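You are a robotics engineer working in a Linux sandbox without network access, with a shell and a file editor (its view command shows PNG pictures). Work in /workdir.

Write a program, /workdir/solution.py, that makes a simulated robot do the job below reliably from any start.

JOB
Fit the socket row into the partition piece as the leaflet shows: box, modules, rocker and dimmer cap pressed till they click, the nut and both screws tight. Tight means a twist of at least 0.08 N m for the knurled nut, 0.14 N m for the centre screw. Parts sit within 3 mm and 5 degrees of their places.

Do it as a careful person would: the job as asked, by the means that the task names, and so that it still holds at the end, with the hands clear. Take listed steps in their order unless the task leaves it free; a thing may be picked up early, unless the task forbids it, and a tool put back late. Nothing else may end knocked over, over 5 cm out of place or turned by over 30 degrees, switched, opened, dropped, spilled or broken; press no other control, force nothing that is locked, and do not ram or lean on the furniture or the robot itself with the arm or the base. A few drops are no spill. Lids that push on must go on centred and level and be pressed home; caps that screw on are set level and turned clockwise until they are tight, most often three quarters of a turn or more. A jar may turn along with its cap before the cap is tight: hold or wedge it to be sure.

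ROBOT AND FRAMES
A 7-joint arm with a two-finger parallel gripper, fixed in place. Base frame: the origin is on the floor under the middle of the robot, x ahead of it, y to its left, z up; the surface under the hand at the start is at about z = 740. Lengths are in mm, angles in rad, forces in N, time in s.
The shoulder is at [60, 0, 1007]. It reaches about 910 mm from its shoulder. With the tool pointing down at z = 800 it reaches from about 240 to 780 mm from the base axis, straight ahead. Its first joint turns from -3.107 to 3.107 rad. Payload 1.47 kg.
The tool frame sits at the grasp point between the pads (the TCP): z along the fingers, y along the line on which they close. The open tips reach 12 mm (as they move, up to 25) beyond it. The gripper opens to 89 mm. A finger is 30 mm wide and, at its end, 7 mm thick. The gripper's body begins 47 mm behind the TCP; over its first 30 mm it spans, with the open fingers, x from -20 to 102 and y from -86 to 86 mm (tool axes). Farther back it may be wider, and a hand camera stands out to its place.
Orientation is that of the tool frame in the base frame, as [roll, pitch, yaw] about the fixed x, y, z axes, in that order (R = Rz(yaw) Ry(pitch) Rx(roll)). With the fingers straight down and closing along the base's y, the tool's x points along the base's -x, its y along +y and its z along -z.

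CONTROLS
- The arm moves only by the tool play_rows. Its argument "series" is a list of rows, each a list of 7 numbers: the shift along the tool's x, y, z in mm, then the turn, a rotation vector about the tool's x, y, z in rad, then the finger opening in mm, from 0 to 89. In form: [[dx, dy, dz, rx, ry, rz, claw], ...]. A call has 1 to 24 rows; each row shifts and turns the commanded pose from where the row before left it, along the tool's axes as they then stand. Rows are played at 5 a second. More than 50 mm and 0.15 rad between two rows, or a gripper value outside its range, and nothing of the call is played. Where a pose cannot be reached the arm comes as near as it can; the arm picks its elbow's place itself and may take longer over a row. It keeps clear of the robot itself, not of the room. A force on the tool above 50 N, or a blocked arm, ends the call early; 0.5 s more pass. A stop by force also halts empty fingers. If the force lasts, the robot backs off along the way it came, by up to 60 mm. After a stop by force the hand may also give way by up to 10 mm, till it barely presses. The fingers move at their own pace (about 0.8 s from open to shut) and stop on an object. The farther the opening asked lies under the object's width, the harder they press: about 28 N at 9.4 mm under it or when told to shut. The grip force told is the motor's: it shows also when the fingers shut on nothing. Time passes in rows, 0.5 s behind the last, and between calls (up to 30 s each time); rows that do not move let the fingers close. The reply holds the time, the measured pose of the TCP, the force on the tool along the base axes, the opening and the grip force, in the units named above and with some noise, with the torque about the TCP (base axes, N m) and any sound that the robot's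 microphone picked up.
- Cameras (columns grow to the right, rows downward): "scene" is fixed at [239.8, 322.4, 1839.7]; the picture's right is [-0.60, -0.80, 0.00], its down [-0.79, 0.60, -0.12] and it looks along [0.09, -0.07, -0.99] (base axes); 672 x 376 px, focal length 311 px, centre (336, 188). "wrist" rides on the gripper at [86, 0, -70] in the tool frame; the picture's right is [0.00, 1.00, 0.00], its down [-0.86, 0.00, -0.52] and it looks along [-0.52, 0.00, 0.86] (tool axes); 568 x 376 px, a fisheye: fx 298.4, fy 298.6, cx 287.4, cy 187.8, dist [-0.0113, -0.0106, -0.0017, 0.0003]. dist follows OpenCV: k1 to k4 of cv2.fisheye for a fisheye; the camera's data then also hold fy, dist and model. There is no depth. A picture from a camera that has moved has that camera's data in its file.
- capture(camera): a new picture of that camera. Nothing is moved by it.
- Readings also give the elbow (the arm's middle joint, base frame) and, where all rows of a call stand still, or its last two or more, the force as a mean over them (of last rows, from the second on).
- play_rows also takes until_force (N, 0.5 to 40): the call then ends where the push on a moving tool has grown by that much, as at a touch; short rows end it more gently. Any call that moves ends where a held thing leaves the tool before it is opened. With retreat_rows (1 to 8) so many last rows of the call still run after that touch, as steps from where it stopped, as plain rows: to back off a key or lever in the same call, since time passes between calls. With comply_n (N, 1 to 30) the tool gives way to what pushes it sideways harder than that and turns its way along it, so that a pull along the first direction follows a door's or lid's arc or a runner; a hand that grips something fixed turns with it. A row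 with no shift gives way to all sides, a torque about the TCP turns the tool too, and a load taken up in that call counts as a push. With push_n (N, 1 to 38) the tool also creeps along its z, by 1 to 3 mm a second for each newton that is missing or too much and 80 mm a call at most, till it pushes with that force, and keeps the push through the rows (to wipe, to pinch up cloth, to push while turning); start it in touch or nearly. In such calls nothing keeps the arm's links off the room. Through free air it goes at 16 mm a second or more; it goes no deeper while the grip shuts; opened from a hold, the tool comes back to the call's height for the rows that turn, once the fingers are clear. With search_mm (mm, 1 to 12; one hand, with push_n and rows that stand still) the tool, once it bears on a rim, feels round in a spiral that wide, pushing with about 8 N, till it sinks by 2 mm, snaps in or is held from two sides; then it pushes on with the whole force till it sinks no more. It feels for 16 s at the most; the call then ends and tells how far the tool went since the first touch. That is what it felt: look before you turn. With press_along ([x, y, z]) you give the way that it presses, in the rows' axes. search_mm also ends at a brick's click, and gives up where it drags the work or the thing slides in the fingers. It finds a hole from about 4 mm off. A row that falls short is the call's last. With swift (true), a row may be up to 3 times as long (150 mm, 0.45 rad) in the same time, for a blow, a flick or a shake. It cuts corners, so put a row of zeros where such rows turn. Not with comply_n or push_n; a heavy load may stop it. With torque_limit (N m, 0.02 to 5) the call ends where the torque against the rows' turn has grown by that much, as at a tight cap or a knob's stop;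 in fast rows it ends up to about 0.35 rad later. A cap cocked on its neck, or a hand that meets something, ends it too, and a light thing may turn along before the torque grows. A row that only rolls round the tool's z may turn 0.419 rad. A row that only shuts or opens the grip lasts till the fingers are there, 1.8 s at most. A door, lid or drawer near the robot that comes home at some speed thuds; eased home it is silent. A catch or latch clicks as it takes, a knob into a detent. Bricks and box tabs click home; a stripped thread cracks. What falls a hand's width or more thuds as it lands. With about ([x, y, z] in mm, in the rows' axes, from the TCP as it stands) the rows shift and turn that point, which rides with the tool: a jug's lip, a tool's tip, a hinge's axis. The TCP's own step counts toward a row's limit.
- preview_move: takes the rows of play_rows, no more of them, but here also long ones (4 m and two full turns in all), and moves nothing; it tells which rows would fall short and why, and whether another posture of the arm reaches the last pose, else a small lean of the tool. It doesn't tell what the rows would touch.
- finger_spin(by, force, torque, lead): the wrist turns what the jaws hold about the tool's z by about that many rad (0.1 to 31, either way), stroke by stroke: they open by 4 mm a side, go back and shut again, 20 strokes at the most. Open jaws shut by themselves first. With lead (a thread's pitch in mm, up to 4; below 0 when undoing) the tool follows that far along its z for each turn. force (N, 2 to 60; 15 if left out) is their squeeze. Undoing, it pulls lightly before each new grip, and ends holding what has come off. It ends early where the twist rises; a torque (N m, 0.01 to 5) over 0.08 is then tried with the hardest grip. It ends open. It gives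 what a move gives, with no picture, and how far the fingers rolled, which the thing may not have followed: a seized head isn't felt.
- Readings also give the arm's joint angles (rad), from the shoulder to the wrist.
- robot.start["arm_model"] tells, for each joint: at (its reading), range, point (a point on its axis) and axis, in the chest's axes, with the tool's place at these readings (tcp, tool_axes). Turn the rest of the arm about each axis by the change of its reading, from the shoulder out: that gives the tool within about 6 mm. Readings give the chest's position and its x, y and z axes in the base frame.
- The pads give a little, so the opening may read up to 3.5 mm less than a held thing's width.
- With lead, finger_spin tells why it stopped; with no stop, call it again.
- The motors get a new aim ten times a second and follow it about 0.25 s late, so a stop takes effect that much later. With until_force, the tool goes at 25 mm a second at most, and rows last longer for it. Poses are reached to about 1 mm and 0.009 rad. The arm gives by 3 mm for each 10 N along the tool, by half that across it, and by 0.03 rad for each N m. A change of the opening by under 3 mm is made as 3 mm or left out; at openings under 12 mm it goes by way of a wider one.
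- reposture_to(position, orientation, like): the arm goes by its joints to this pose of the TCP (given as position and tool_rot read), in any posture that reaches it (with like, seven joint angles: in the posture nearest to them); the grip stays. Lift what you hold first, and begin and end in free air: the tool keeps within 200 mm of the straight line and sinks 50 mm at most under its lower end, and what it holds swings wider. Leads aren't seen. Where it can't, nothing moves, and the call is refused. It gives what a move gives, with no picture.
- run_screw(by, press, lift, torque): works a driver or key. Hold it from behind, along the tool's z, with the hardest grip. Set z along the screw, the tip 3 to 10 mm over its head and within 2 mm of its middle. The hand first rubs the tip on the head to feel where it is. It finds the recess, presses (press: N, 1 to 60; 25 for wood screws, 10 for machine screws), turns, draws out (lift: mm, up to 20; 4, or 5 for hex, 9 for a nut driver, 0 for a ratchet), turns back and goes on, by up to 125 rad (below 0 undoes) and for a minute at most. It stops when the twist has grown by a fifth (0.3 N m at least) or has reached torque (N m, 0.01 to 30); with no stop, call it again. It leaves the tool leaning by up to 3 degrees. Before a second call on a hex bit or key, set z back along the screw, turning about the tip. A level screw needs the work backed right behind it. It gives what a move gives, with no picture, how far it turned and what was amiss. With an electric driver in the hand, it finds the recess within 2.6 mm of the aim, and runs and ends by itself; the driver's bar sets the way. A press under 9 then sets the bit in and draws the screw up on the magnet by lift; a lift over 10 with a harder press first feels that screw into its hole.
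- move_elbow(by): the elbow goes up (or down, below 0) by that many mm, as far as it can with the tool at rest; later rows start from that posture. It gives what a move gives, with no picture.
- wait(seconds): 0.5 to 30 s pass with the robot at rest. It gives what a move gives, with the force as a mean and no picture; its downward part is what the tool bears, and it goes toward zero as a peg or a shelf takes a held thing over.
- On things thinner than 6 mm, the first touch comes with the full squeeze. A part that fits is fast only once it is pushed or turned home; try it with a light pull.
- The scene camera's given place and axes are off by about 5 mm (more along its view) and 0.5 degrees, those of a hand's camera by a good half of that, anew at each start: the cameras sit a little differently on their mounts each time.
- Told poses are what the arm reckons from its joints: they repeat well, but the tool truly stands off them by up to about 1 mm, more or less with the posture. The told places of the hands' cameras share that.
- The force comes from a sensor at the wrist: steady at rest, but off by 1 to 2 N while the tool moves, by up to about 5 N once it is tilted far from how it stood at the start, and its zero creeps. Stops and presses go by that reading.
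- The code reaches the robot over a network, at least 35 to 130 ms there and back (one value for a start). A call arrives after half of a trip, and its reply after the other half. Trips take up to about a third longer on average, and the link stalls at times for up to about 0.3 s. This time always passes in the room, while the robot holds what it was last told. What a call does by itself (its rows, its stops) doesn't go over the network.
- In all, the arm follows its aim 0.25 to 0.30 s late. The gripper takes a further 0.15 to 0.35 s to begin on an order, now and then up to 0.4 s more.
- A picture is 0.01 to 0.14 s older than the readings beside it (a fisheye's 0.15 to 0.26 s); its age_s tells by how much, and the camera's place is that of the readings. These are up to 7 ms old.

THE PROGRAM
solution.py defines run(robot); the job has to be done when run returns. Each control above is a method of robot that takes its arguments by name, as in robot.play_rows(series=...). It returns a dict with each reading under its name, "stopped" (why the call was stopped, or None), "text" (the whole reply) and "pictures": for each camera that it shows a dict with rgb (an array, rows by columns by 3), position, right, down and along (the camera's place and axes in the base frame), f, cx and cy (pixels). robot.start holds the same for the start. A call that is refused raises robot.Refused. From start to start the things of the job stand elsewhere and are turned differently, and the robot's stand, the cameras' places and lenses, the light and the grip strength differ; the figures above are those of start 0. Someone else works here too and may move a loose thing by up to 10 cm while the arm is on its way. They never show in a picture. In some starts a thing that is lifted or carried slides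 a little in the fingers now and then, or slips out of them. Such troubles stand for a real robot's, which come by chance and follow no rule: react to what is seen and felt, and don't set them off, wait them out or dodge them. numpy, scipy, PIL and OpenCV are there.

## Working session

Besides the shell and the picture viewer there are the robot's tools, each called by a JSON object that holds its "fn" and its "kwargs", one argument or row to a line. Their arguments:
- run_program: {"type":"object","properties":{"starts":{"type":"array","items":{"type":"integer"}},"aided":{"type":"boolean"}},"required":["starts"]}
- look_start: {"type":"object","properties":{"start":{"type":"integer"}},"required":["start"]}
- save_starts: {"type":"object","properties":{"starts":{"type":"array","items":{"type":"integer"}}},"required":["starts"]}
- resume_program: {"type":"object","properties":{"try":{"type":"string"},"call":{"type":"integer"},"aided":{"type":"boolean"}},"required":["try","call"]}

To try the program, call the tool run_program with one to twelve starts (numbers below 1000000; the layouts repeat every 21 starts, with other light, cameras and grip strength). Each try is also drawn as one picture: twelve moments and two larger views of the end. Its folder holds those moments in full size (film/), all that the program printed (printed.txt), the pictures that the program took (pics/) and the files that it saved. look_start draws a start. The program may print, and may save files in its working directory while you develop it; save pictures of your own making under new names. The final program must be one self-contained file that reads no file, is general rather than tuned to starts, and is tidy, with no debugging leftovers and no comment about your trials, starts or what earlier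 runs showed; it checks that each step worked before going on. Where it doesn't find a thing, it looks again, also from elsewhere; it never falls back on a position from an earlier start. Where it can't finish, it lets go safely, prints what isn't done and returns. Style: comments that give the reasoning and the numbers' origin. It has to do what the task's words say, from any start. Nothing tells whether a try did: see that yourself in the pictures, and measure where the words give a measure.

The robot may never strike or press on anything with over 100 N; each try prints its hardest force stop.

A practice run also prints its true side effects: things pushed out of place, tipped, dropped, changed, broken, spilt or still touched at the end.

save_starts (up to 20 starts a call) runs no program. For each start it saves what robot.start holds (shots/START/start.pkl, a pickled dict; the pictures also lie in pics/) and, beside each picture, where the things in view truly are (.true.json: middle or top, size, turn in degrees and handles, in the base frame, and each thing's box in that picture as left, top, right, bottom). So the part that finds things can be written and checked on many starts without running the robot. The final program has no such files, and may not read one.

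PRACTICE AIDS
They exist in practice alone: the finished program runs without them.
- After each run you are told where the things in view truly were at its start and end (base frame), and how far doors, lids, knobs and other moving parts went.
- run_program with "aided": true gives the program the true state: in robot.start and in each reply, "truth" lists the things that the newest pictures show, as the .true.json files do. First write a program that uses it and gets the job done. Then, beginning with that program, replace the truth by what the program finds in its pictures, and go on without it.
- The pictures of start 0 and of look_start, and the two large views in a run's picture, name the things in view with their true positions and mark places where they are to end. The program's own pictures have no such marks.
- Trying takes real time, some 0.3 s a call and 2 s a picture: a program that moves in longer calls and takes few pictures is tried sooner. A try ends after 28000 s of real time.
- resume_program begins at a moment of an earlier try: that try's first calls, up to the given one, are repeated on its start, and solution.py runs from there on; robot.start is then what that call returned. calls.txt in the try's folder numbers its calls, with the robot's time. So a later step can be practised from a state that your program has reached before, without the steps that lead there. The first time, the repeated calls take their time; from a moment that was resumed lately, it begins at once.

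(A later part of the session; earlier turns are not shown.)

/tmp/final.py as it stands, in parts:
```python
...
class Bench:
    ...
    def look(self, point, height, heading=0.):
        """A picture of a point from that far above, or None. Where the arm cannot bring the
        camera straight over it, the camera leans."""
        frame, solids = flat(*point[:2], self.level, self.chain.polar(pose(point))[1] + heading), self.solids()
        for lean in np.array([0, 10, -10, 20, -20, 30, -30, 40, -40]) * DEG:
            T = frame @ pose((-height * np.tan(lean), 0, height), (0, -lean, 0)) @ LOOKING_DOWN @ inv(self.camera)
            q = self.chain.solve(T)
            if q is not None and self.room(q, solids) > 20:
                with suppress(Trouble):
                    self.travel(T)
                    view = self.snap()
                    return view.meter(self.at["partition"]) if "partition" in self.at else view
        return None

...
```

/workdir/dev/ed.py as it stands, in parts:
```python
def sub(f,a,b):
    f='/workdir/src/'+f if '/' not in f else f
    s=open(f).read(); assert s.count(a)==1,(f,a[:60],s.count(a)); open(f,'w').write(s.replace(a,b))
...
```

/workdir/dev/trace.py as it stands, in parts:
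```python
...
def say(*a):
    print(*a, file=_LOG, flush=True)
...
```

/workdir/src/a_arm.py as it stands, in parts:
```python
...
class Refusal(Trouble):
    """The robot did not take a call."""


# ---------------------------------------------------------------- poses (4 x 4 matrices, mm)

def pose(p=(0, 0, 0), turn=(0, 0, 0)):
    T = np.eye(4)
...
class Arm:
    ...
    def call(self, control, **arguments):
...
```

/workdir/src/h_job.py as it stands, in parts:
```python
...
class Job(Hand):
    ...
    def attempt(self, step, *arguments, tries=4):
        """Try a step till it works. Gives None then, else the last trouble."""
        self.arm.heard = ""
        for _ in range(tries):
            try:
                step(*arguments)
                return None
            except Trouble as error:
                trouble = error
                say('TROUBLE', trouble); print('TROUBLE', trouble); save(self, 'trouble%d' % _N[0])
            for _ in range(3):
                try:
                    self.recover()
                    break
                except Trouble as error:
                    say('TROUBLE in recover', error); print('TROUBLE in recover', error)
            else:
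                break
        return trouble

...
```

```bash
cd /workdir && cat src/b_shapes.py | head -215
```

```text
# ---------------------------------------------------------------- shapes
# Sizes were measured in close pictures. A part's frame has its origin under its middle and
# its x along the row. An edge sample is: point, tangent, and the depth of the face under the
# edge, given below 0 where the edge is rounded and shows only as an outline.

def stroke(a, b, count, drop=0.):
    a, b = np.array(a, float), np.array(b, float)
    share = 0.06 + 0.88 * (np.arange(count)[:, None] + 0.5) / count
    return np.c_[a + (b - a) * share, np.tile((b - a) / norm(b - a), (count, 1)), np.full(count, drop)]


def rectangle(length, width, z, x=0., y=0., drop=0., pitch=3.):
    corners = [(x + i * length / 2, y + j * width / 2, z) for i, j in ((-1, -1), (1, -1), (1, 1), (-1, 1))]
    return np.vstack([stroke(corners[i], corners[(i + 1) % 4], max(2, int((length, width)[i % 2] / pitch)), drop)
                      for i in range(4)])


def circle(diameter, z, x=0., y=0., drop=0.):
    a = np.linspace(0, 2 * np.pi, max(10, int(diameter * 1.3)), endpoint=False)
    return np.c_[x + diameter / 2 * np.cos(a), y + diameter / 2 * np.sin(a), 0 * a + z,
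                 -np.sin(a), np.cos(a), 0 * a, 0 * a + drop]


def walls(length, width, low, high):
    """A block's foot and its upright edges."""
    return np.vstack([rectangle(length, width, low)] + [stroke((x, y, low), (x, y, high), int((high - low) / 3))
                                                        for x in (-length / 2, length / 2) for y in (-width / 2, width / 2)])


def barrel(diameter, height):
    """Lines down a round part's side, every 15 degrees."""
    ends = diameter / 2 * np.exp(1j * np.arange(24) * np.pi / 12)
    return np.vstack([stroke((end.real, end.imag, 0), (end.real, end.imag, height), 10) for end in ends])


def hole(edges):
    """Outlines run with the material on their left, so a hole's runs the other way round."""
    return edges * (1, 1, 1, -1, -1, -1, 1)


def apply_edges(T, edges):
    return np.c_[apply(T, edges[:, :3]), edges[:, 3:6] @ T[:3, :3].T, edges[:, 6]]


def block(length, width, low, high, x=0., y=0.):
    """A solid is the matrix that takes the cube from -1 to 1 to it, so poses move it."""
    return pose((x, y, (low + high) / 2)) @ np.diag([length / 2, width / 2, (high - low) / 2, 1])


def beam(a, b, half):
    """A solid round the line from a to b."""
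    solid = pose((a + b) / 2, Rotation.align_vectors([b - a], [UP])[0].as_rotvec())
    return solid @ np.diag([half, half, norm(b - a) / 2 + half / 2, 1])


def clearance(A, B, enough=40.):
    """The least gap between two sets of solids, by separating axes; below 0 they overlap."""
    apart = A[:, None, :3, 3] - B[None, :, :3, 3]
    size = [np.linalg.norm(S[:, :3, :3], axis=(1, 2)) for S in (A, B)]
    i, j = np.nonzero(np.linalg.norm(apart, axis=2) < size[0][:, None] + size[1] + enough)
    if not len(i):
        return enough
    a, b = A[i, :3, :3].swapaxes(1, 2), B[j, :3, :3].swapaxes(1, 2)
    axes = np.concatenate([a, b, np.cross(a[:, :, None], b[:, None]).reshape(-1, 9, 3)], 1)
    lengths = np.linalg.norm(axes, axis=2)
    gaps = np.abs((axes * apart[i, j, None]).sum(2)) - np.abs(axes @ np.concatenate([a, b], 1).swapaxes(1, 2)).sum(2)
    return min(enough, np.where(lengths > 1e-3, gaps / (lengths + 1e-9), -1e3).max(1).min())


def lowest(solids):
    return (solids[:, 2, 3] - np.abs(solids[:, 2, :3]).sum(1)).min()


def hidden(eye, points, solids, grow=0.):
    """Which points have a solid between them and the eye."""
    if not len(solids):
        return np.zeros(len(points), bool)
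    half = np.linalg.norm(solids[:, :3, :3], axis=1)[:, None]
    axes = solids[:, :3, :3] / half
    start = (eye - solids[:, None, :3, 3]) @ axes
    ray = (points - eye) @ axes + 1e-9
    a, b = (-half - grow - start) / ray, (half + grow - start) / ray
    enter, leave = np.minimum(a, b).max(2), np.maximum(a, b).min(2)
    return ((enter < leave) & (leave > 0) & (enter < 1)).any(0)


def spots(xs, ys, z):
    return np.array([(x, y, z) for x in xs for y in ys], float)


class Shape:
    """tone is the colour at the points of face, as tone() gives it. slack is how many pixels an
    edge may be off: more on a bevel, which shows now one border, now the other. turn is the
    range of headings that look different. The edges below are sought only once it has tumbled."""

    def __init__(self, edges, solids, tone, face, below=(), slack=0.8, turn=(0, 180)):
        self.edges, self.solids, self.tone, self.face = np.vstack(edges), np.array(solids), np.array(tone), face
        self.slack, self.turn, self.round = slack, turn, turn == (0, 0)
        reach = np.abs(self.solids[:, :3, 3]) + np.abs(self.solids[:, :3, :3]).sum(2)
        self.length, self.width, self.height = reach.max(0) * (2, 2, 1)
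        self.tumbled = copy(self)
        self.tumbled.edges, self.tumbled.tumbled = np.vstack([*edges, *below]), self.tumbled
        self.tumbled.slack = max(slack, 1.1)
        self.tumbled.samples = len(self.tumbled.edges) - 220 * self.round      # of a barrel's 24 lines only two show
        if self.round:
            self.tumbled.face = face - self.height / 2 * UP

    def middle(self, T):
        return apply(T, self.height / 2 * UP)

    def showing(self, T, eye):
        """The edge samples that the part itself leaves in sight. Of the lines down a round
        part's side only those show that lie on its outline."""
        points = apply(T, self.edges[:, :3])
        shown = ~hidden(eye, points, T @ self.solids, -0.4)
        if self.round:
            ray, out = apply(inv(T), eye)[:2] - self.edges[:, :2], self.edges[:, :2]
            grazing = np.abs((ray * out).sum(1)) < np.sin(7.5 * DEG) * np.linalg.norm(ray, axis=1) * np.linalg.norm(out, axis=1)
            shown = np.where(self.edges[:, 5] > 0.99, grazing, shown)
        return shown


PITCH = 71.                                  # from one place of the row to the next
PLACES = (np.arange(4) - 1.5) * PITCH
BOARD = 62.5                                 # the partition's top over the bench
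SLOT = (282., 68.2)                          # its opening
PLATE, BLOCK_TOP, BLOCK = 28., 38., 46.      # a module's plate, and the block that stands on it
BUSH = 10.                                   # the threaded bush on the dimmer module
RIM = 45.                                    # the box's rim over its bottom
FRAME_TOP, LEDGE = 12., 7.                   # the frame's face, and the ledge that bears the covers
COVER, COVER_FLOOR = 55., 9.                 # a cover's side, and the floor that bears its screw
LEANING = pose(turn=(57 * DEG, 0, 0))        # the leaflet's slope
BIT, DRIVER = 6., 225.6                      # the driver's tip and top over the bench when it is in its block
HEAD, SHANK, SCREW = 9., 10.5, 15.           # a screw: width of the head, length under it and in all
# A screw's frame is that of one lying on head and tip, with the head over the origin and the
# tip toward -x. This is where its tip then is, with z up its axis.
SCREW_TIP = pose((0, 0, 4.8), (0, 76.5 * DEG, 0)) @ pose((0, 0, -12.5))
WHITE, RED = (-0.12, 0.27, 0.39), (0.87, 0.2, -0.7)


def module(tone, *edges, extra=()):
    """Under the plate hangs a body with a catch on two sides."""
    return Shape([rectangle(70, 70, PLATE), rectangle(BLOCK, BLOCK, PLATE), rectangle(42, 42, BLOCK_TOP, drop=-10),
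                  rectangle(5, 5, PLATE, y=30), rectangle(5, 5, PLATE, y=-30), *edges],
                 [block(70, 70, PLATE - 1.5, PLATE), block(38, 38, 0, PLATE), block(BLOCK, 12, 10, PLATE),
                  block(BLOCK, BLOCK, PLATE - 4, PLATE + 6), block(42, 42, PLATE, BLOCK_TOP), *extra],
                 tone, spots((-15, 15), (-15, 15), BLOCK_TOP),
                 [walls(38, 38, 0, PLATE - 4), rectangle(BLOCK, BLOCK, PLATE - 1.5), rectangle(70, 70, PLATE - 1.5),
                  rectangle(5, 5, PLATE - 1.5, y=30), rectangle(5, 5, PLATE - 1.5, y=-30)])


def corners(z, out=19):
    return spots((-out, out), (-out, out), z)


def cover(height, bore, edges, solids, tone, **options):
    """Underneath, a cover is a tray that goes over its module's block."""
    tray = [block(COVER, 3.5, 0, 6, y=s * 25.75) for s in (-1, 1)] + [block(3.5, COVER, 0, 6, x=s * 25.75) for s in (-1, 1)]
    below = [walls(COVER, COVER, 0, height), rectangle(48, 48, 0), rectangle(48, 48, 6)] + [circle(bore, 6)] * (bore > 0)
    return Shape(edges, [block(COVER, COVER, 6, COVER_FLOOR), *tray, *solids], tone, corners(height), below, **options)


SHAPES = {
    "partition": Shape(
        [rectangle(340, 150, BOARD, drop=12, pitch=6), hole(rectangle(*SLOT, BOARD, drop=12, pitch=6))]
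        + [circle(7.3, BOARD, x, y) for x in (-150, 0, 150) for y in (-60, 60)],
        [block(340, 41, BOARD - 12.5, BOARD, y=s * 54.6) for s in (-1, 1)]
        + [block(29, 150, BOARD - 12.5, BOARD, x=s * 155.5) for s in (-1, 1)]
        + [block(340, 34, 0, BOARD - 12.5, y=s * 57) for s in (-1, 1)],
        (-0.34, 0.19, 0.24), spots((-100, -50, 50, 100), (-55, 55), BOARD),
        [rectangle(340, 150, BOARD - 12.5, pitch=6), rectangle(*SLOT, BOARD - 12.5, pitch=6), walls(340, 148, 0, BOARD - 12.5)]),
    # The leaflet leans back from its front edge, which is its origin; the slab stands for its prop too.
    "leaflet": Shape(
        [apply_edges(LEANING, stroke(a, b, count)) for a, b, count in
         (((-210, 0, 0), (210, 0, 0), 30), ((210, 0, 0), (210, 30, 0), 15), ((-210, 30, 0), (-210, 0, 0), 15))],
        [LEANING @ block(420, 316, -60, 0, y=158), block(420, 90, 0, 160, y=150)],
        (-0.08, 0.2, 0), apply(LEANING, spots(range(-190, 191, 20), (8, 30, 60), 0)), slack=1.5, turn=(-35, 35)),
    # The driver as it stands in its block: the cross on its top and the black pads on two sides.
    "driver": Shape(
        [rectangle(12, 2.7, DRIVER, pitch=1.5), rectangle(2.7, 12, DRIVER, pitch=1.5)]
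        + [apply_edges(pose((0, s * 21.5, 163.7), (np.pi / 2, 0, 0)), rectangle(25.9, 64, 0, pitch=2)) for s in (-1, 1)],
        [block(42, 42, 120, DRIVER), block(26, 26, 92, 120), block(6, 6, BIT, 92)], RED, corners(DRIVER - 12, 11),
        [walls(40, 40, 120, DRIVER), rectangle(40, 40, DRIVER), stroke((0, 0, BIT), (0, 0, 92), 20)]),
    # The block is as brown as the bench, so it is told by the driver that stands in it.
    "tool block": Shape(
        [rectangle(70, 105, 70), rectangle(12, 2.7, DRIVER, pitch=1), rectangle(2.7, 12, DRIVER, pitch=1)],
        [block(70, 105, 0, 70)], RED, corners(DRIVER, 11), slack=1.5),
    "box": Shape(
        [rectangle(286.6, 73.2, RIM, pitch=4), rectangle(276.4, 62.8, RIM, pitch=4)]
        + [circle(20, 3, x) for x in PLACES],
        [block(280.4, 2, 0, RIM, y=s * 32.4) for s in (-1, 1)] + [block(2, 66.8, 0, RIM, x=s * 139.2) for s in (-1, 1)]
        + [block(286, 5, RIM - 1, RIM, y=s * 34) for s in (-1, 1)] + [block(5, 73, RIM - 1, RIM, x=s * 140.7) for s in (-1, 1)]
        + [block(280, 66, 0, 2)] + [block(2, 64, 0, RIM - 3, x=x) for x in (-PITCH, 0, PITCH)]
        + [block(7, 7, 0, RIM + 1, x, s * 30) for x in PLACES for s in (-1, 1)],
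        (0.77, -0.5, -0.87), spots(np.r_[PLACES - 18, PLACES + 18], (-12, 12), 3), [walls(280.4, 66.8, 0, RIM - 1)]),
    "frame": Shape(
        [rectangle(292.4, 79.4, FRAME_TOP, drop=-12, pitch=4)] + [rectangle(47, 47, LEDGE, x, pitch=4) for x in PLACES]
        + [hole(rectangle(56, 56, FRAME_TOP, x, drop=5, pitch=4)) for x in PLACES],
        [block(294, 12.5, 0, FRAME_TOP, y=s * 34.25) for s in (-1, 1)]
        + [block(15, 81, 0, FRAME_TOP, x=x) for x in (-PITCH, 0, PITCH)]
        + [block(12.5, 81, 0, FRAME_TOP, x=s * 140.75) for s in (-1, 1)]
        + [block(280, 5, 0, LEDGE, y=s * 26) for s in (-1, 1)] + [block(24, 56, 0, LEDGE, x=x) for x in (-PITCH, 0, PITCH)]
        + [block(5, 56, 0, LEDGE, x=s * 132.5) for s in (-1, 1)],
        WHITE, spots((-PITCH, 0, PITCH), (-20, 0, 20), FRAME_TOP),
        [walls(294, 81, 0, FRAME_TOP)] + [rectangle(47, 47, 0, x, pitch=4) for x in PLACES]),
    "dimmer module": module((-0.8, -0.3, -0.1), extra=[block(BUSH, BUSH, BLOCK_TOP, 48), block(6, 6, 48, 60)]),
    "data module": module((-0.6, 0.9, -0.55), rectangle(5, 5, BLOCK_TOP), rectangle(12, 12, BLOCK_TOP, 14),
                          rectangle(12, 12, BLOCK_TOP, -14)),
    "power module": module((-0.11, 0.27, -0.8), rectangle(5, 5, BLOCK_TOP), circle(6, BLOCK_TOP, 9.5),
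                           circle(6, BLOCK_TOP, -9.5)),
    "switch module": module((-0.13, 0.28, -0.08), rectangle(14, 24, BLOCK_TOP)),
    "socket cover": cover(
        15, 5.3, [rectangle(COVER, COVER, 15, drop=15), hole(circle(38.1, 15, drop=6)), circle(5.3, COVER_FLOOR),
```

```bash
cd /workdir && python3 - <<'E'
import sys; sys.path.insert(0,'dev')
from ed import *
sub('src/a_arm.py','''    """The robot did not take a call."""
''','''    """The robot did not take a call."""


# On a useless picture a fit may fail in its arithmetic; that is met like any other trouble.
FAULTS = (Trouble, ValueError, cv2.error)
''')
sub('src/h_job.py','''            except Trouble as error:
                trouble = error
''','''            except FAULTS as error:
                trouble = error
''')
sub('src/h_job.py','''                except Trouble as error:
                    say('TROUBLE in recover\'''','''                except FAULTS as error:
                    say('TROUBLE in recover\'''')
sub('dev/final.py',"""                except Trouble as error:
'''""","""                except FAULTS as error:
'''""")
sub('dev/final.py',"with suppress(Trouble):","with suppress(*FAULTS):")
E
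python3 dev/final.py /tmp/final_check.py && sed -n '/def attempt/,/return trouble/p' /tmp/final_check.py; rm -rf src_070; cp -r src src_070; ./build.sh dev/t7.py
```

```text
    def attempt(self, step, *arguments, tries=4):
        """Try a step till it works. Gives None then, else the last trouble."""
        self.arm.heard = ""
        for _ in range(tries):
            try:
                step(*arguments)
                return None
            except FAULTS as error:
                trouble = error
            for _ in range(3):
                with suppress(*FAULTS):
                    self.recover()
                    break
            else:
                break
        return trouble
```

{"fn": "run_program", "kwargs": {
  "starts": [126,127,128,129,130,131,132,133,134,135,136,137]
}}

```text
start 126: the program ran to its end; ended at 3041 s after 1408 calls; force stops 0; side effects: none; picture: runs/070_start126/film.png
truly, at the start (base frame, mm): four-way frame middle [301.0, 491.0, 746.0], turned 45.0 degrees; socket cover middle [132.0, 484.0, 747.0], turned -127.0 degrees; data cover middle [477.0, 686.0, 747.0], turned 157.0 degrees; dimmer cover middle [196.0, 547.0, 744.0], turned 127.0 degrees; cavity box middle [405.0, 239.0, 765.0], turned -42.0 degrees; power module middle [619.0, 126.0, 759.0], turned 34.0 degrees; data module middle [634.0, -10.0, 759.0], turned -53.0 degrees; switch module middle [703.0, 211.0, 759.0], turned -46.0 degrees; dimmer module middle [549.0, 42.0, 770.0], turned 35.0 degrees; switch rocker middle [260.0, 603.0, 747.0], turned -18.0 degrees; knurled nut middle [857.0, 166.0, 744.0], turned 60.0 degrees; dimmer cap middle [678.0, 303.0, 751.0], turned 79.0 degrees; cross screwdriver middle [112.0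, 592.0, 755.0], turned 47.0 degrees; blank module middle [44.0, 621.0, 779.0], turned -45.0 degrees; power breaker middle [8.0, 656.0, 783.0], turned -45.0 degrees; electric cross screwdriver middle [259.0, 724.0, 899.0], turned 45.0 degrees
truly, at the end (base frame, mm): four-way frame middle [498.0, 343.0, 809.0], turned -45.0 degrees; socket cover middle [423.0, 419.0, 817.0], turned -45.0 degrees; data cover middle [473.0, 368.0, 817.0], turned 135.0 degrees; dimmer cover middle [574.0, 268.0, 814.0], turned 45.0 degrees; dimmer module middle [574.0, 268.0, 808.0], turned -45.0 degrees; switch rocker middle [524.0, 318.0, 817.0], turned -45.0 degrees; knurled nut middle [857.0, 166.0, 744.0], turned 60.0 degrees; dimmer cap middle [678.0, 303.0, 751.0], turned 79.0 degrees; centre screw middle [423.0, 418.0, 816.0], turned 151.0 degrees; centre screw middle [473.0, 368.0, 816.0], turned 119.0 degrees
truly, parts that move: way bar (green end pushed in: it drives in; red: o slides from -5 (shut) to 5 (open) mm: 5 at the start, 5 to 5 on the way, 5 at the end; electric cross screwdriver shaft turns from 0 (shut) to 360 (open) degrees: -0 at the start, -2964.7 to -0 on the way, -2964.7 at the end
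TROUBLE a thing slipped out of the fingers
TROUBLE the dimmer cover is not seen in its place
TROUBLE the dimmer cover is not found
TROUBLE the dimmer cover is not found
TROUBLE the dimmer cover is not found
FAILED the dimmer cover the dimmer cover is not found

start 127: the program ran to its end; ended at 1201 s after 710 calls; force stops 0; side effects: none; picture: runs/070_start127/film.png
truly, at the start (base frame, mm): four-way frame middle [434.0, 228.0, 746.0], turned -9.0 degrees; socket cover middle [342.0, 369.0, 747.0], turned -72.0 degrees; data cover middle [620.0, 341.0, 747.0], turned -100.0 degrees; dimmer cover middle [489.0, 343.0, 744.0], turned -99.0 degrees; cavity box middle [341.0, -58.0, 765.0], turned -87.0 degrees; power module middle [457.0, -218.0, 759.0], turned -164.0 degrees; data module middle [349.0, -361.0, 759.0], turned -89.0 degrees; switch module middle [454.0, -336.0, 759.0], turned 72.0 degrees; dimmer module middle [335.0, -261.0, 770.0], turned -95.0 degrees; switch rocker middle [622.0, 113.0, 747.0], turned -2.0 degrees; knurled nut middle [638.0, -395.0, 744.0], turned 67.0 degrees; dimmer cap middle [503.0, -30.0, 751.0], turned -130.0 degrees; centre screw middle [289.0, -322.0, 744.0], turned 101.0 degrees; electric cross screwdriver middle [595.0, 429.0, 899.0], turned 0.0 degrees
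truly, at the end (base frame, mm): four-way frame middle [495.0, -10.0, 809.0], turned -90.0 degrees; socket cover middle [495.0, 96.0, 817.0], turned -90.0 degrees; data cover middle [495.0, 26.0, 817.0], turned 90.0 degrees; dimmer cover middle [495.0, -116.0, 815.0], turned -180.0 degrees; switch rocker middle [495.0, -45.0, 817.0], turned -90.0 degrees; dimmer cap middle [495.0, -116.0, 831.0], turned -175.0 degrees; centre screw middle [495.0, 96.0, 816.0], turned 135.0 degrees; centre screw middle [495.0, 26.0, 816.0], turned 89.0 degrees; socket row leaflet middle [805.0, 26.0, 873.0], turned -81.0 degrees
truly, parts that move: way bar (green end pushed in: it drives in; red: o slides from -5 (shut) to 5 (open) mm: 5 at the start, 5 to 5 on the way, 5 at the end; electric cross screwdriver shaft turns from 0 (shut) to 360 (open) degrees: -0 at the start, -2935.8 to -0 on the way, -2935.8 at the end
ALL DONE

start 128: the program ran to its end; ended at 1329 s after 773 calls; force stops 0; side effects: none; picture: runs/070_start128/film.png
truly, at the start (base frame, mm): four-way frame middle [436.0, 235.0, 746.0], turned -180.0 degrees; socket cover middle [333.0, 343.0, 747.0], turned -66.0 degrees; data cover middle [643.0, 148.0, 747.0], turned 88.0 degrees; dimmer cover middle [666.0, 344.0, 744.0], turned -163.0 degrees; cavity box middle [343.0, -4.0, 765.0], turned -93.0 degrees; power module middle [436.0, -262.0, 759.0], turned 101.0 degrees; data module middle [310.0, -375.0, 759.0], turned 141.0 degrees; switch module middle [431.0, -376.0, 759.0], turned 138.0 degrees; dimmer module middle [329.0, -223.0, 770.0], turned -96.0 degrees; switch rocker middle [634.0, 7.0, 747.0], turned 18.0 degrees; knurled nut middle [500.0, -111.0, 744.0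], turned 120.0 degrees; dimmer cap middle [627.0, -292.0, 751.0], turned -60.0 degrees; centre screw middle [310.0, -289.0, 744.0], turned 125.0 degrees
truly, at the end (base frame, mm): four-way frame middle [495.0, -10.0, 809.0], turned 90.0 degrees; socket cover middle [495.0, 96.0, 817.0], turned -90.0 degrees; data cover middle [495.0, 25.0, 817.0], turned 90.0 degrees; dimmer cover middle [495.0, -117.0, 814.0], turned -179.0 degrees; switch rocker middle [495.0, -46.0, 817.0], turned -90.0 degrees; dimmer cap middle [495.0, -116.0, 831.0], turned -89.0 degrees; centre screw middle [495.0, 25.0, 816.0], turned 94.0 degrees; centre screw middle [495.0, 96.0, 816.0], turned 89.0 degrees; socket row leaflet middle [821.0, -55.0, 873.0], turned -97.0 degrees
truly, parts that move: way bar (green end pushed in: it drives in; red: o slides from -5 (shut) to 5 (open) mm: 5 at the start, 5 to 5 on the way, 5 at the end; electric cross screwdriver shaft turns from 0 (shut) to 360 (open) degrees: -0 at the start, -2910.5 to -0 on the way, -2910.5 at the end
TROUBLE the dimmer cover does not come down on the frame
ALL DONE

start 129: the program ran to its end; ended at 1293 s after 756 calls; force stops 0; side effects: none; picture: runs/070_start129/film.png
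truly, at the start (base frame, mm): four-way frame middle [200.0, 524.0, 746.0], turned 46.0 degrees; socket cover middle [49.0, 515.0, 747.0], turned -87.0 degrees; data cover middle [219.0, 692.0, 747.0], turned -17.0 degrees; dimmer cover middle [92.0, 591.0, 744.0], turned -48.0 degrees; cavity box middle [264.0, 283.0, 765.0], turned -48.0 degrees; power module middle [425.0, 153.0, 759.0], turned -143.0 degrees; data module middle [533.0, 12.0, 759.0], turned -39.0 degrees; switch module middle [578.0, 115.0, 759.0], turned -51.0 degrees; dimmer module middle [789.0, 312.0, 770.0], turned 7.0 degrees; switch rocker middle [334.0, 707.0, 747.0], turned -107.0 degrees; knurled nut middle [538.0, 382.0, 744.0], turned -62.0 degrees; dimmer cap middle [368.0, 399.0, 751.0], turned 118.0 degrees; socket row leaflet middle [627.0, 589.0, 873.0], turned -40.0 degrees
truly, at the end (base frame, mm): four-way frame middle [393.0, 378.0, 809.0], turned 135.0 degrees; socket cover middle [318.0, 454.0, 817.0], turned -45.0 degrees; data cover middle [368.0, 403.0, 817.0], turned -45.0 degrees; dimmer cover middle [468.0, 303.0, 814.0], turned -135.0 degrees; switch rocker middle [418.0, 353.0, 817.0], turned 135.0 degrees; dimmer cap middle [468.0, 303.0, 831.0], turned -93.0 degrees; centre screw middle [317.0, 454.0, 816.0], turned 135.0 degrees; centre screw middle [367.0, 403.0, 816.0], turned 121.0 degrees; socket row leaflet middle [627.0, 589.0, 873.0], turned -40.0 degrees
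truly, parts that move: way bar (green end pushed in: it drives in; red: o slides from -5 (shut) to 5 (open) mm: 5 at the start, 5 to 5 on the way, 5 at the end; electric cross screwdriver shaft turns from 0 (shut) to 360 (open) degrees: -0 at the start, -2920.6 to -0 on the way, -2920.6 at the end
ALL DONE

start 130: the program ran to its end; ended at 1635 s after 886 calls; force stops 0; side effects: none; picture: runs/070_start130/film.png
truly, at the start (base frame, mm): four-way frame middle [308.0, 486.0, 746.0], turned 44.0 degrees; socket cover middle [142.0, 497.0, 747.0], turned 0.0 degrees; data cover middle [508.0, 531.0, 747.0], turned 173.0 degrees; dimmer cover middle [280.0, 607.0, 744.0], turned -60.0 degrees; cavity box middle [400.0, 235.0, 765.0], turned 141.0 degrees; power module middle [662.0, 154.0, 759.0], turned -79.0 degrees; data module middle [792.0, 130.0, 759.0], turned 145.0 degrees; switch module middle [624.0, -32.0, 759.0], turned 37.0 degrees; dimmer module middle [546.0, 69.0, 770.0], turned 65.0 degrees; switch rocker middle [456.0, 700.0, 747.0], turned 64.0 degrees; knurled nut middle [658.0, 32.0, 744.0], turned -41.0 degrees; dimmer cap middle [455.0, 364.0, 751.0], turned -33.0 degrees; electric cross screwdriver middle [259.0, 724.0, 899.0], turned 45.0 degrees; cross screwdriver middle [121.0, 612.0, 755.0], turned 37.0 degrees; blank module middle [44.0, 621.0, 779.0], turned -45.0 degrees; way bar (green end pushed in: it drives in; red: o middle [262.0, 721.0, 848.0], slid to 5.0 (shut -5.0, open 5.0)
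truly, at the end (base frame, mm): four-way frame middle [498.0, 342.0, 810.0], turned -46.0 degrees; socket cover middle [423.0, 418.0, 818.0], turned -46.0 degrees; data cover middle [473.0, 368.0, 818.0], turned 134.0 degrees; dimmer cover middle [572.0, 266.0, 818.0], turned -136.0 degrees; dimmer module middle [572.0, 266.0, 812.0], turned -46.0 degrees; switch rocker middle [523.0, 317.0, 819.0], turned -46.0 degrees; knurled nut middle [572.0, 266.0, 829.0], turned -127.0 degrees; dimmer cap middle [224.0, 550.0, 751.0], turned -33.0 degrees; centre screw middle [423.0, 418.0, 816.0], turned 120.0 degrees; centre screw middle [473.0, 368.0, 816.0], turned 119.0 degrees; socket row leaflet middle [775.0, 517.0, 873.0], turned -38.0 degrees
truly, parts that move: way bar (green end pushed in: it drives in; red: o slides from -5 (shut) to 5 (open) mm: 5 at the start, 5 to 5 on the way, 5 at the end; electric cross screwdriver shaft turns from 0 (shut) to 360 (open) degrees: -0 at the start, -2907.1 to -0 on the way, -2907.1 at the end
TROUBLE the nut does not get tight
TROUBLE a thing slipped out of the fingers
TROUBLE a thing slipped out of the fingers
TROUBLE a thing slipped out of the fingers
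FAILED the nut a thing slipped out of the fingers

start 131: the program ran to its end; ended at 1656 s after 900 calls; force stops 0; side effects: none; picture: runs/070_start131/film.png
truly, at the start (base frame, mm): four-way frame middle [204.0, 476.0, 746.0], turned 41.0 degrees; socket cover middle [106.0, 532.0, 747.0], turned 65.0 degrees; data cover middle [228.0, 644.0, 747.0], turned -61.0 degrees; dimmer cover middle [383.0, 655.0, 744.0], turned 115.0 degrees; cavity box middle [292.0, 267.0, 765.0], turned -46.0 degrees; power module middle [659.0, 252.0, 759.0], turned -28.0 degrees; data module middle [560.0, -51.0, 759.0], turned 17.0 degrees; switch module middle [629.0, 86.0, 759.0], turned 88.0 degrees; dimmer module middle [483.0, 105.0, 770.0], turned 5.0 degrees; switch rocker middle [457.0, 722.0, 747.0], turned -65.0 degrees; knurled nut middle [399.0, 362.0, 744.0], turned 124.0 degrees; dimmer cap middle [790.0, 255.0, 751.0], turned -108.0 degrees; electric cross screwdriver middle [188.0, 724.0, 899.0], turned 45.0 degrees
truly, at the end (base frame, mm): four-way frame middle [428.0, 343.0, 809.0], turned -45.0 degrees; socket cover middle [353.0, 418.0, 817.0], turned 135.0 degrees; data cover middle [403.0, 368.0, 817.0], turned -45.0 degrees; dimmer cover middle [504.0, 268.0, 815.0], turned 45.0 degrees; switch rocker middle [453.0, 318.0, 817.0], turned -45.0 degrees; dimmer cap middle [503.0, 268.0, 831.0], turned -78.0 degrees; centre screw middle [403.0, 368.0, 816.0], turned 137.0 degrees; centre screw middle [353.0, 418.0, 816.0], turned 122.0 degrees; socket row leaflet middle [676.0, 522.0, 873.0], turned -47.0 degrees
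truly, parts that move: way bar (green end pushed in: it drives in; red: o slides from -5 (shut) to 5 (open) mm: 5 at the start, 5 to 5 on the way, 5 at the end; electric cross screwdriver shaft turns from 0 (shut) to 360 (open) degrees: -0 at the start, -2904.1 to -0 on the way, -2904.1 at the end
TROUBLE a thing slipped out of the fingers
ALL DONE

start 132: the program ran to its end; ended at 1338 s after 751 calls; force stops 0; side effects: none; picture: runs/070_start132/film.png
truly, at the start (base frame, mm): four-way frame middle [453.0, 260.0, 746.0], turned -2.0 degrees; socket cover middle [327.0, 377.0, 747.0], turned -55.0 degrees; data cover middle [726.0, 338.0, 747.0], turned 28.0 degrees; dimmer cover middle [616.0, 375.0, 744.0], turned 160.0 degrees; cavity box middle [337.0, 44.0, 765.0], turned -93.0 degrees; power module middle [460.0, -221.0, 759.0], turned -176.0 degrees; data module middle [340.0, -322.0, 759.0], turned 179.0 degrees; switch module middle [445.0, -323.0, 759.0], turned -95.0 degrees; dimmer module middle [306.0, -187.0, 770.0], turned -18.0 degrees; switch rocker middle [492.0, 120.0, 747.0], turned -13.0 degrees; knurled nut middle [383.0, -132.0, 744.0], turned 20.0 degrees; dimmer cap middle [619.0, -23.0, 751.0], turned -52.0 degrees; socket row leaflet middle [822.0, 21.0, 873.0], turned -94.0 degrees
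truly, at the end (base frame, mm): four-way frame middle [495.0, 40.0, 809.0], turned 90.0 degrees; socket cover middle [495.0, 146.0, 817.0], turned -90.0 degrees; data cover middle [495.0, 75.0, 817.0], turned 90.0 degrees; dimmer cover middle [495.0, -67.0, 814.0], turned 90.0 degrees; switch rocker middle [495.0, 4.0, 817.0], turned -90.0 degrees; dimmer cap middle [495.0, -67.0, 831.0], turned -68.0 degrees; centre screw middle [495.0, 146.0, 816.0], turned 75.0 degrees; centre screw middle [495.0, 76.0, 816.0], turned 89.0 degrees; socket row leaflet middle [822.0, 21.0, 873.0], turned -94.0 degrees
truly, parts that move: way bar (green end pushed in: it drives in; red: o slides from -5 (shut) to 5 (open) mm: 5 at the start, 5 to 5 on the way, 5 at the end; electric cross screwdriver shaft turns from 0 (shut) to 360 (open) degrees: -0 at the start, -2935.5 to -0 on the way, -2935.5 at the end
ALL DONE

start 133: the program ran to its end; ended at 1360 s after 775 calls; force stops 0; side effects: none; picture: runs/070_start133/film.png
truly, at the start (base frame, mm): four-way frame middle [478.0, 192.0, 746.0], turned 0.0 degrees; socket cover middle [350.0, 297.0, 747.0], turned -10.0 degrees; data cover middle [508.0, 293.0, 747.0], turned 104.0 degrees; dimmer cover middle [626.0, 32.0, 744.0], turned 81.0 degrees; cavity box middle [333.0, -34.0, 765.0], turned -89.0 degrees; power module middle [564.0, -311.0, 759.0], turned -56.0 degrees; data module middle [432.0, -349.0, 759.0], turned -3.0 degrees; switch module middle [744.0, -340.0, 759.0], turned -159.0 degrees; dimmer module middle [345.0, -305.0, 770.0], turned -90.0 degrees; switch rocker middle [699.0, 257.0, 747.0], turned -129.0 degrees; knurled nut middle [496.0, -84.0, 744.0], turned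 161.0 degrees; dimmer cap middle [634.0, -133.0, 751.0], turned -48.0 degrees; centre screw middle [490.0, -270.0, 744.0], turned -144.0 degrees; centre screw middle [573.0, -452.0, 744.0], turned -67.0 degrees; electric cross screwdriver middle [595.0, 379.0, 899.0], turned 0.0 degrees; way bar (green end pushed in: it drives in; red: o middle [595.0, 374.0, 848.0], slid to 5.0 (shut -5.0, open 5.0)
truly, at the end (base frame, mm): four-way frame middle [495.0, -60.0, 809.0], turned -90.0 degrees; socket cover middle [495.0, 46.0, 817.0], turned -91.0 degrees; data cover middle [495.0, -25.0, 817.0], turned 89.0 degrees; dimmer cover middle [495.0, -166.0, 814.0], turned -1.0 degrees; switch rocker middle [495.0, -96.0, 817.0], turned 90.0 degrees; dimmer cap middle [495.0, -166.0, 831.0], turned -47.0 degrees; centre screw middle [495.0, -25.0, 816.0], turned 165.0 degrees; centre screw middle [495.0, 47.0, 816.0], turned 87.0 degrees; socket row leaflet middle [805.0, -46.0, 873.0], turned -86.0 degrees
truly, parts that move: way bar (green end pushed in: it drives in; red: o slides from -5 (shut) to 5 (open) mm: 5 at the start, 5 to 5 on the way, 5 at the end; electric cross screwdriver shaft turns from 0 (shut) to 360 (open) degrees: -0 at the start, -2983.6 to -0 on the way, -2983.6 at the end
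ALL DONE

start 134: the program ran to its end; ended at 1527 s after 824 calls; force stops 0; side effects: none; picture: runs/070_start134/film.png
truly, at the start (base frame, mm): four-way frame middle [510.0, -112.0, 746.0], turned -51.0 degrees; socket cover middle [515.0, 52.0, 747.0], turned 126.0 degrees; data cover middle [477.0, -407.0, 747.0], turned 118.0 degrees; dimmer cover middle [629.0, -39.0, 744.0], turned 5.0 degrees; cavity box middle [274.0, -226.0, 765.0], turned -129.0 degrees; power module middle [198.0, -482.0, 759.0], turned -96.0 degrees; data module middle [13.0, -442.0, 759.0], turned -123.0 degrees; switch module middle [280.0, -552.0, 759.0], turned -135.0 degrees; dimmer module middle [122.0, -402.0, 770.0], turned -35.0 degrees; switch rocker middle [785.0, -278.0, 747.0], turned 52.0 degrees; knurled nut middle [379.0, -484.0, 744.0], turned -141.0 degrees; dimmer cap middle [186.0, -659.0, 751.0], turned 33.0 degrees; centre screw middle [352.0, -352.0, 744.0], turned 21.0 degrees; centre screw middle [363.0, -568.0, 744.0], turned 7.0 degrees
truly, at the end (base frame, mm): four-way frame middle [378.0, -322.0, 809.0], turned 45.0 degrees; socket cover middle [453.0, -246.0, 817.0], turned 45.0 degrees; data cover middle [403.0, -296.0, 817.0], turned -135.0 degrees; dimmer cover middle [303.0, -397.0, 815.0], turned -46.0 degrees; cavity box middle [378.0, -322.0, 783.0], turned -135.0 degrees; switch rocker middle [353.0, -347.0, 817.0], turned -135.0 degrees; dimmer cap middle [303.0, -397.0, 831.0], turned 48.0 degrees; centre screw middle [404.0, -296.0, 816.0], turned 61.0 degrees; centre screw middle [454.0, -246.0, 816.0], turned 46.0 degrees; socket row leaflet middle [615.0, -515.0, 873.0], turned -136.0 degrees
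truly, parts that move: way bar (green end pushed in: it drives in; red: o slides from -5 (shut) to 5 (open) mm: 5 at the start, 5 to 5 on the way, 5 at the end; electric cross screwdriver shaft turns from 0 (shut) to 360 (open) degrees: -0 at the start, -2979.2 to -0 on the way, -2979.2 at the end
TROUBLE a thing slipped out of the fingers
TROUBLE a thing slipped out of the fingers
ALL DONE

start 135: the program ran to its end; ended at 1350 s after 748 calls; force stops 1, the hardest at 50 N; side effects: none; picture: runs/070_start135/film.png
truly, at the start (base frame, mm): four-way frame middle [470.0, 173.0, 746.0], turned -2.0 degrees; socket cover middle [344.0, 271.0, 747.0], turned 178.0 degrees; data cover middle [516.0, 270.0, 747.0], turned 0.0 degrees; dimmer cover middle [443.0, 291.0, 744.0], turned -92.0 degrees; cavity box middle [342.0, -37.0, 765.0], turned -99.0 degrees; power module middle [682.0, -406.0, 759.0], turned 116.0 degrees; data module middle [334.0, -378.0, 759.0], turned -93.0 degrees; switch module middle [439.0, -329.0, 759.0], turned -178.0 degrees; dimmer module middle [338.0, -267.0, 770.0], turned 16.0 degrees; switch rocker middle [762.0, 251.0, 747.0], turned 117.0 degrees; knurled nut middle [443.0, -422.0, 744.0], turned -5.0 degrees; dimmer cap middle [505.0, -57.0, 751.0], turned -162.0 degrees; centre screw middle [496.0, -186.0, 744.0], turned 57.0 degrees; socket row leaflet middle [800.0, -80.0, 873.0], turned -91.0 degrees
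truly, at the end (base frame, mm): four-way frame middle [495.0, -60.0, 809.0], turned -90.0 degrees; socket cover middle [495.0, 46.0, 817.0], turned 90.0 degrees; data cover middle [495.0, -24.0, 817.0], turned -90.0 degrees; dimmer cover middle [495.0, -166.0, 814.0], turned 180.0 degrees; switch rocker middle [495.0, -95.0, 817.0], turned 90.0 degrees; dimmer cap middle [495.0, -167.0, 831.0], turned -27.0 degrees; centre screw middle [495.0, 47.0, 816.0], turned 90.0 degrees; centre screw middle [495.0, -24.0, 816.0], turned 75.0 degrees; socket row leaflet middle [800.0, -80.0, 873.0], turned -91.0 degrees
truly, parts that move: way bar (green end pushed in: it drives in; red: o slides from -5 (shut) to 5 (open) mm: 5 at the start, 5 to 5 on the way, 5 at the end; electric cross screwdriver shaft turns from 0 (shut) to 360 (open) degrees: -0 at the start, -2981 to -0 on the way, -2981 at the end
ALL DONE

start 136: the program ran to its end; ended at 1631 s after 886 calls; force stops 0; side effects: none; picture: runs/070_start136/film.png
truly, at the start (base frame, mm): four-way frame middle [453.0, 127.0, 746.0], turned -2.0 degrees; socket cover middle [322.0, 221.0, 747.0], turned 102.0 degrees; data cover middle [551.0, 238.0, 747.0], turned -102.0 degrees; dimmer cover middle [418.0, 247.0, 744.0], turned -87.0 degrees; cavity box middle [355.0, -136.0, 765.0], turned -87.0 degrees; power module middle [395.0, -350.0, 759.0], turned 32.0 degrees; data module middle [317.0, -460.0, 759.0], turned -98.0 degrees; switch module middle [425.0, -489.0, 759.0], turned -104.0 degrees; dimmer module middle [662.0, -453.0, 770.0], turned -43.0 degrees; switch rocker middle [666.0, 162.0, 747.0], turned 110.0 degrees; knurled nut middle [509.0, -477.0, 744.0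], turned 117.0 degrees; dimmer cap middle [617.0, -158.0, 751.0], turned 140.0 degrees; centre screw middle [272.0, -234.0, 744.0], turned 106.0 degrees; electric cross screwdriver middle [595.0, 329.0, 899.0], turned 0.0 degrees; way bar (green end pushed in: it drives in; red: o middle [595.0, 324.0, 848.0], slid to 5.0 (shut -5.0, open 5.0); blank module middle [370.0, 408.0, 779.0], turned -90.0 degrees
truly, at the end (base frame, mm): four-way frame middle [495.0, -110.0, 809.0], turned -90.0 degrees; socket cover middle [495.0, -3.0, 817.0], turned 90.0 degrees; data cover middle [495.0, -74.0, 817.0], turned 90.0 degrees; dimmer cover middle [495.0, -216.0, 815.0], turned -180.0 degrees; switch rocker middle [495.0, -145.0, 817.0], turned 90.0 degrees; dimmer cap middle [495.0, -217.0, 831.0], turned 125.0 degrees; centre screw middle [495.0, -3.0, 816.0], turned 95.0 degrees; centre screw middle [495.0, -74.0, 816.0], turned 89.0 degrees; socket row leaflet middle [785.0, -146.0, 873.0], turned -95.0 degrees
truly, parts that move: way bar (green end pushed in: it drives in; red: o slides from -5 (shut) to 5 (open) mm: 5 at the start, 5 to 5 on the way, 5 at the end; electric cross screwdriver shaft turns from 0 (shut) to 360 (open) degrees: -0 at the start, -2977 to -0 on the way, -2977 at the end
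TROUBLE a thing slipped out of the fingers
TROUBLE the data cover does not come down on the frame
TROUBLE a thing slipped out of the fingers
ALL DONE

start 137: the program ran to its end; ended at 1242 s after 710 calls; force stops 0; side effects: none; picture: runs/070_start137/film.png
truly, at the start (base frame, mm): four-way frame middle [257.0, 497.0, 746.0], turned 47.0 degrees; socket cover middle [85.0, 456.0, 747.0], turned 126.0 degrees; data cover middle [196.0, 618.0, 747.0], turned -50.0 degrees; dimmer cover middle [116.0, 541.0, 744.0], turned -60.0 degrees; cavity box middle [303.0, 243.0, 765.0], turned -50.0 degrees; power module middle [529.0, 115.0, 759.0], turned 52.0 degrees; data module middle [556.0, -3.0, 759.0], turned -25.0 degrees; switch module middle [590.0, 194.0, 759.0], turned 40.0 degrees; dimmer module middle [498.0, 270.0, 770.0], turned 47.0 degrees; switch rocker middle [274.0, 672.0, 747.0], turned -147.0 degrees; knurled nut middle [714.0, 123.0, 744.0], turned -155.0 degrees; dimmer cap middle [710.0, 286.0, 751.0], turned -127.0 degrees; cross screwdriver middle [49.0, 589.0, 755.0], turned 52.0 degrees; blank module middle [-27.0, 621.0, 779.0], turned -45.0 degrees; power breaker middle [-62.0, 656.0, 783.0], turned -45.0 degrees
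truly, at the end (base frame, mm): four-way frame middle [428.0, 343.0, 809.0], turned -45.0 degrees; socket cover middle [353.0, 418.0, 817.0], turned 135.0 degrees; data cover middle [403.0, 368.0, 817.0], turned -45.0 degrees; dimmer cover middle [503.0, 267.0, 815.0], turned -135.0 degrees; switch rocker middle [453.0, 318.0, 817.0], turned 135.0 degrees; dimmer cap middle [503.0, 268.0, 831.0], turned -97.0 degrees; centre screw middle [403.0, 368.0, 816.0], turned 135.0 degrees; centre screw middle [353.0, 418.0, 816.0], turned 151.0 degrees; socket row leaflet middle [677.0, 559.0, 873.0], turned -44.0 degrees
truly, parts that move: way bar (green end pushed in: it drives in; red: o slides from -5 (shut) to 5 (open) mm: 5 at the start, 5 to 5 on the way, 5 at the end; electric cross screwdriver shaft turns from 0 (shut) to 360 (open) degrees: -0 at the start, -2965 to -0 on the way, -2965 at the end
ALL DONE
```

```bash
cd /workdir; awk '/== saved the rocker/{f=1} f' runs/070_start126/trace.txt | grep -v "   fit \|squared" | cut -c1-210 | awk '!/^  #/ || /left the tool|heard|out of reach|capture.*cover|FORCE/' | head -50; grep -n "== saved" runs/070_start126/trace.txt | tail -7
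```

```text
== saved the rocker at call 677
grip dimmer cover heading 0.0 lean 0.01786813318552754 opening 71.0 tool [ 0.    0.   22.67] 55.0 True cost 0.0
  #688 capture 97 dimmer cover
in hand [-0.26 -0.01 23.4 ] [ 0.03 -0.1   0.01]
  #695 capture 98 dimmer cover
in hand [-0.38 -0.01 23.57] [ 0.06 -0.14  0.02]
  #697 rows19 {'until_force': 5} t 1087.5 [573.4, 268.4, 838.5] F [1.1, 0.0, 0.5] w 55.0 28.2 j3 0.02 stopped in row 18: FORCE
landed 5.380201089263551 [106.7    0.13  75.33]
  #704 capture 99 dimmer cover
in hand [-0.17  0.03 24.9 ] [ 0.03 -0.08  0.17]
  #706 rows7 {'until_force': 5} t 1097.0 [572.7, 268.6, 836.9] F [0.9, 0.0, 0.7] w 55.4 27.8 j3 -0.01 stopped in row 6: FORCE
landed 2.447525509635625 [106.27  -0.16  72.39]
  #708 capture 100 dimmer cover
in hand [-0.24 -0.02 24.98] [ 0.02 -0.12  0.22]
seated off dimmer cover [-0.41  0.1   2.37]
dimmer cover off its place [-0.35 -0.19 -0.36] [-0.02  0.03 -0.19] 0.4166666666666667
TROUBLE the dimmer cover is not seen in its place
== saved trouble713 at call 713
dropped in? 0.5342465753424658 0.0730240336202659
close [759.74 322.72 785.4 ] merit 0.15 share 0.52 [757.08 320.19 772.25] tilt 90
close [789.21 336.8  775.4 ] merit 0.18 share 0.54 [771.3  328.04 771.02] tilt 90
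close [469.69 302.94 855.4 ] merit -0.05 share 0.53 [473.05 304.03 851.51] tilt 85
close [598.81 226.7  827.1 ] merit 0.01 share 0.74 [572.7  269.09 814.92] tilt 2
close [104.41 571.73 854.07] merit 0.15 share 0.72 [ 59.86 607.73 773.71] tilt 71
close [ 77.25 587.98 825.67] merit 0.11 share 0.55 [ 41.45 628.09 773.95] tilt 69
close [387.56 147.41 795.67] merit 0.10 share 0.58 [374.56 140.87 763.5 ] tilt 103
close [ 82.51 424.45 855.4 ] merit 0.08 share 0.55 [132.78 375.48 773.46] tilt 88
close [490.39 297.38 805.4 ] merit -0.04 share 0.54 [429.85 355.74 839.16] tilt 79
close [ 60.5  592.42 805.4 ] merit 0.16 share 0.68 [ 23.72 645.84 774.56] tilt 71
close [591.09 237.11 845.67] merit -0.06 share 0.71 [573.51 241.74 807.15] tilt 7
close [107.49 596.53 854.07] merit 0.20 share 0.73 [ 57.8  606.65 774.6 ] tilt 107
TROUBLE the dimmer cover is not found
== saved trouble914 at call 914
close [ 78.8  589.54 825.67] merit 0.16 share 0.59 [ 20.53 636.23 774.62] tilt 113
close [391.76 146.39 814.07] merit 0.12 share 0.49 [389.24 136.41 767.73] tilt 102
close [133.13 681.4  765.67] merit 0.11 share 0.62 [113.44 718.74 772.41] tilt 119
close [ 84.06 426.   855.4 ] merit 0.05 share 0.50 [134.35 373.96 772.52] tilt 88
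close [ 60.5  592.42 805.4 ] merit 0.18 share 0.63 [ 18.31 630.34 771.21] tilt 121
close [526.96 244.58 854.07] merit -0.04 share 0.82 [552.11 263.06 805.04] tilt 8
close [485.37 285.99 835.67] merit -0.06 share 0.57 [500.37 298.43 847.66] tilt 90
close [222.43 312.08 795.67] merit 0.01 share 0.46 [217.7  307.41 774.37] tilt 97
TROUBLE the dimmer cover is not found
== saved trouble1060 at call 1060
close [ 77.25 587.98 825.67] merit 0.16 share 0.65 [ 15.94 633.81 768.65] tilt 112
close [ 84.06 426.   855.4 ] merit 0.04 share 0.50 [135.99 374.21 767.95] tilt 83
close [104.8  575.08 854.07] merit 0.15 share 0.68 [ 60.06 607.86 773.28] tilt 109
close [379.73 152.92 795.4 ] merit 0.10 share 0.55 [371.   143.77 765.81] tilt 103
close [526.96 244.58 854.07] merit -0.02 share 0.84 [553.41 261.35 806.04] tilt 4
close [486.93 284.44 835.67] merit -0.07 share 0.48 [492.51 279.36 849.51] tilt 63
close [ 58.94 593.98 795.4 ] merit 0.15 share 0.61 [ 18.53 639.11 776.29] tilt 74
1048:== saved tightening the screws at call 574
1072:== saved trouble588 at call 588
1209:== saved the rocker at call 677
1275:== saved trouble713 at call 713
1492:== saved trouble914 at call 914
1648:== saved trouble1060 at call 1060
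2019:== saved trouble1407 at call 1407
```

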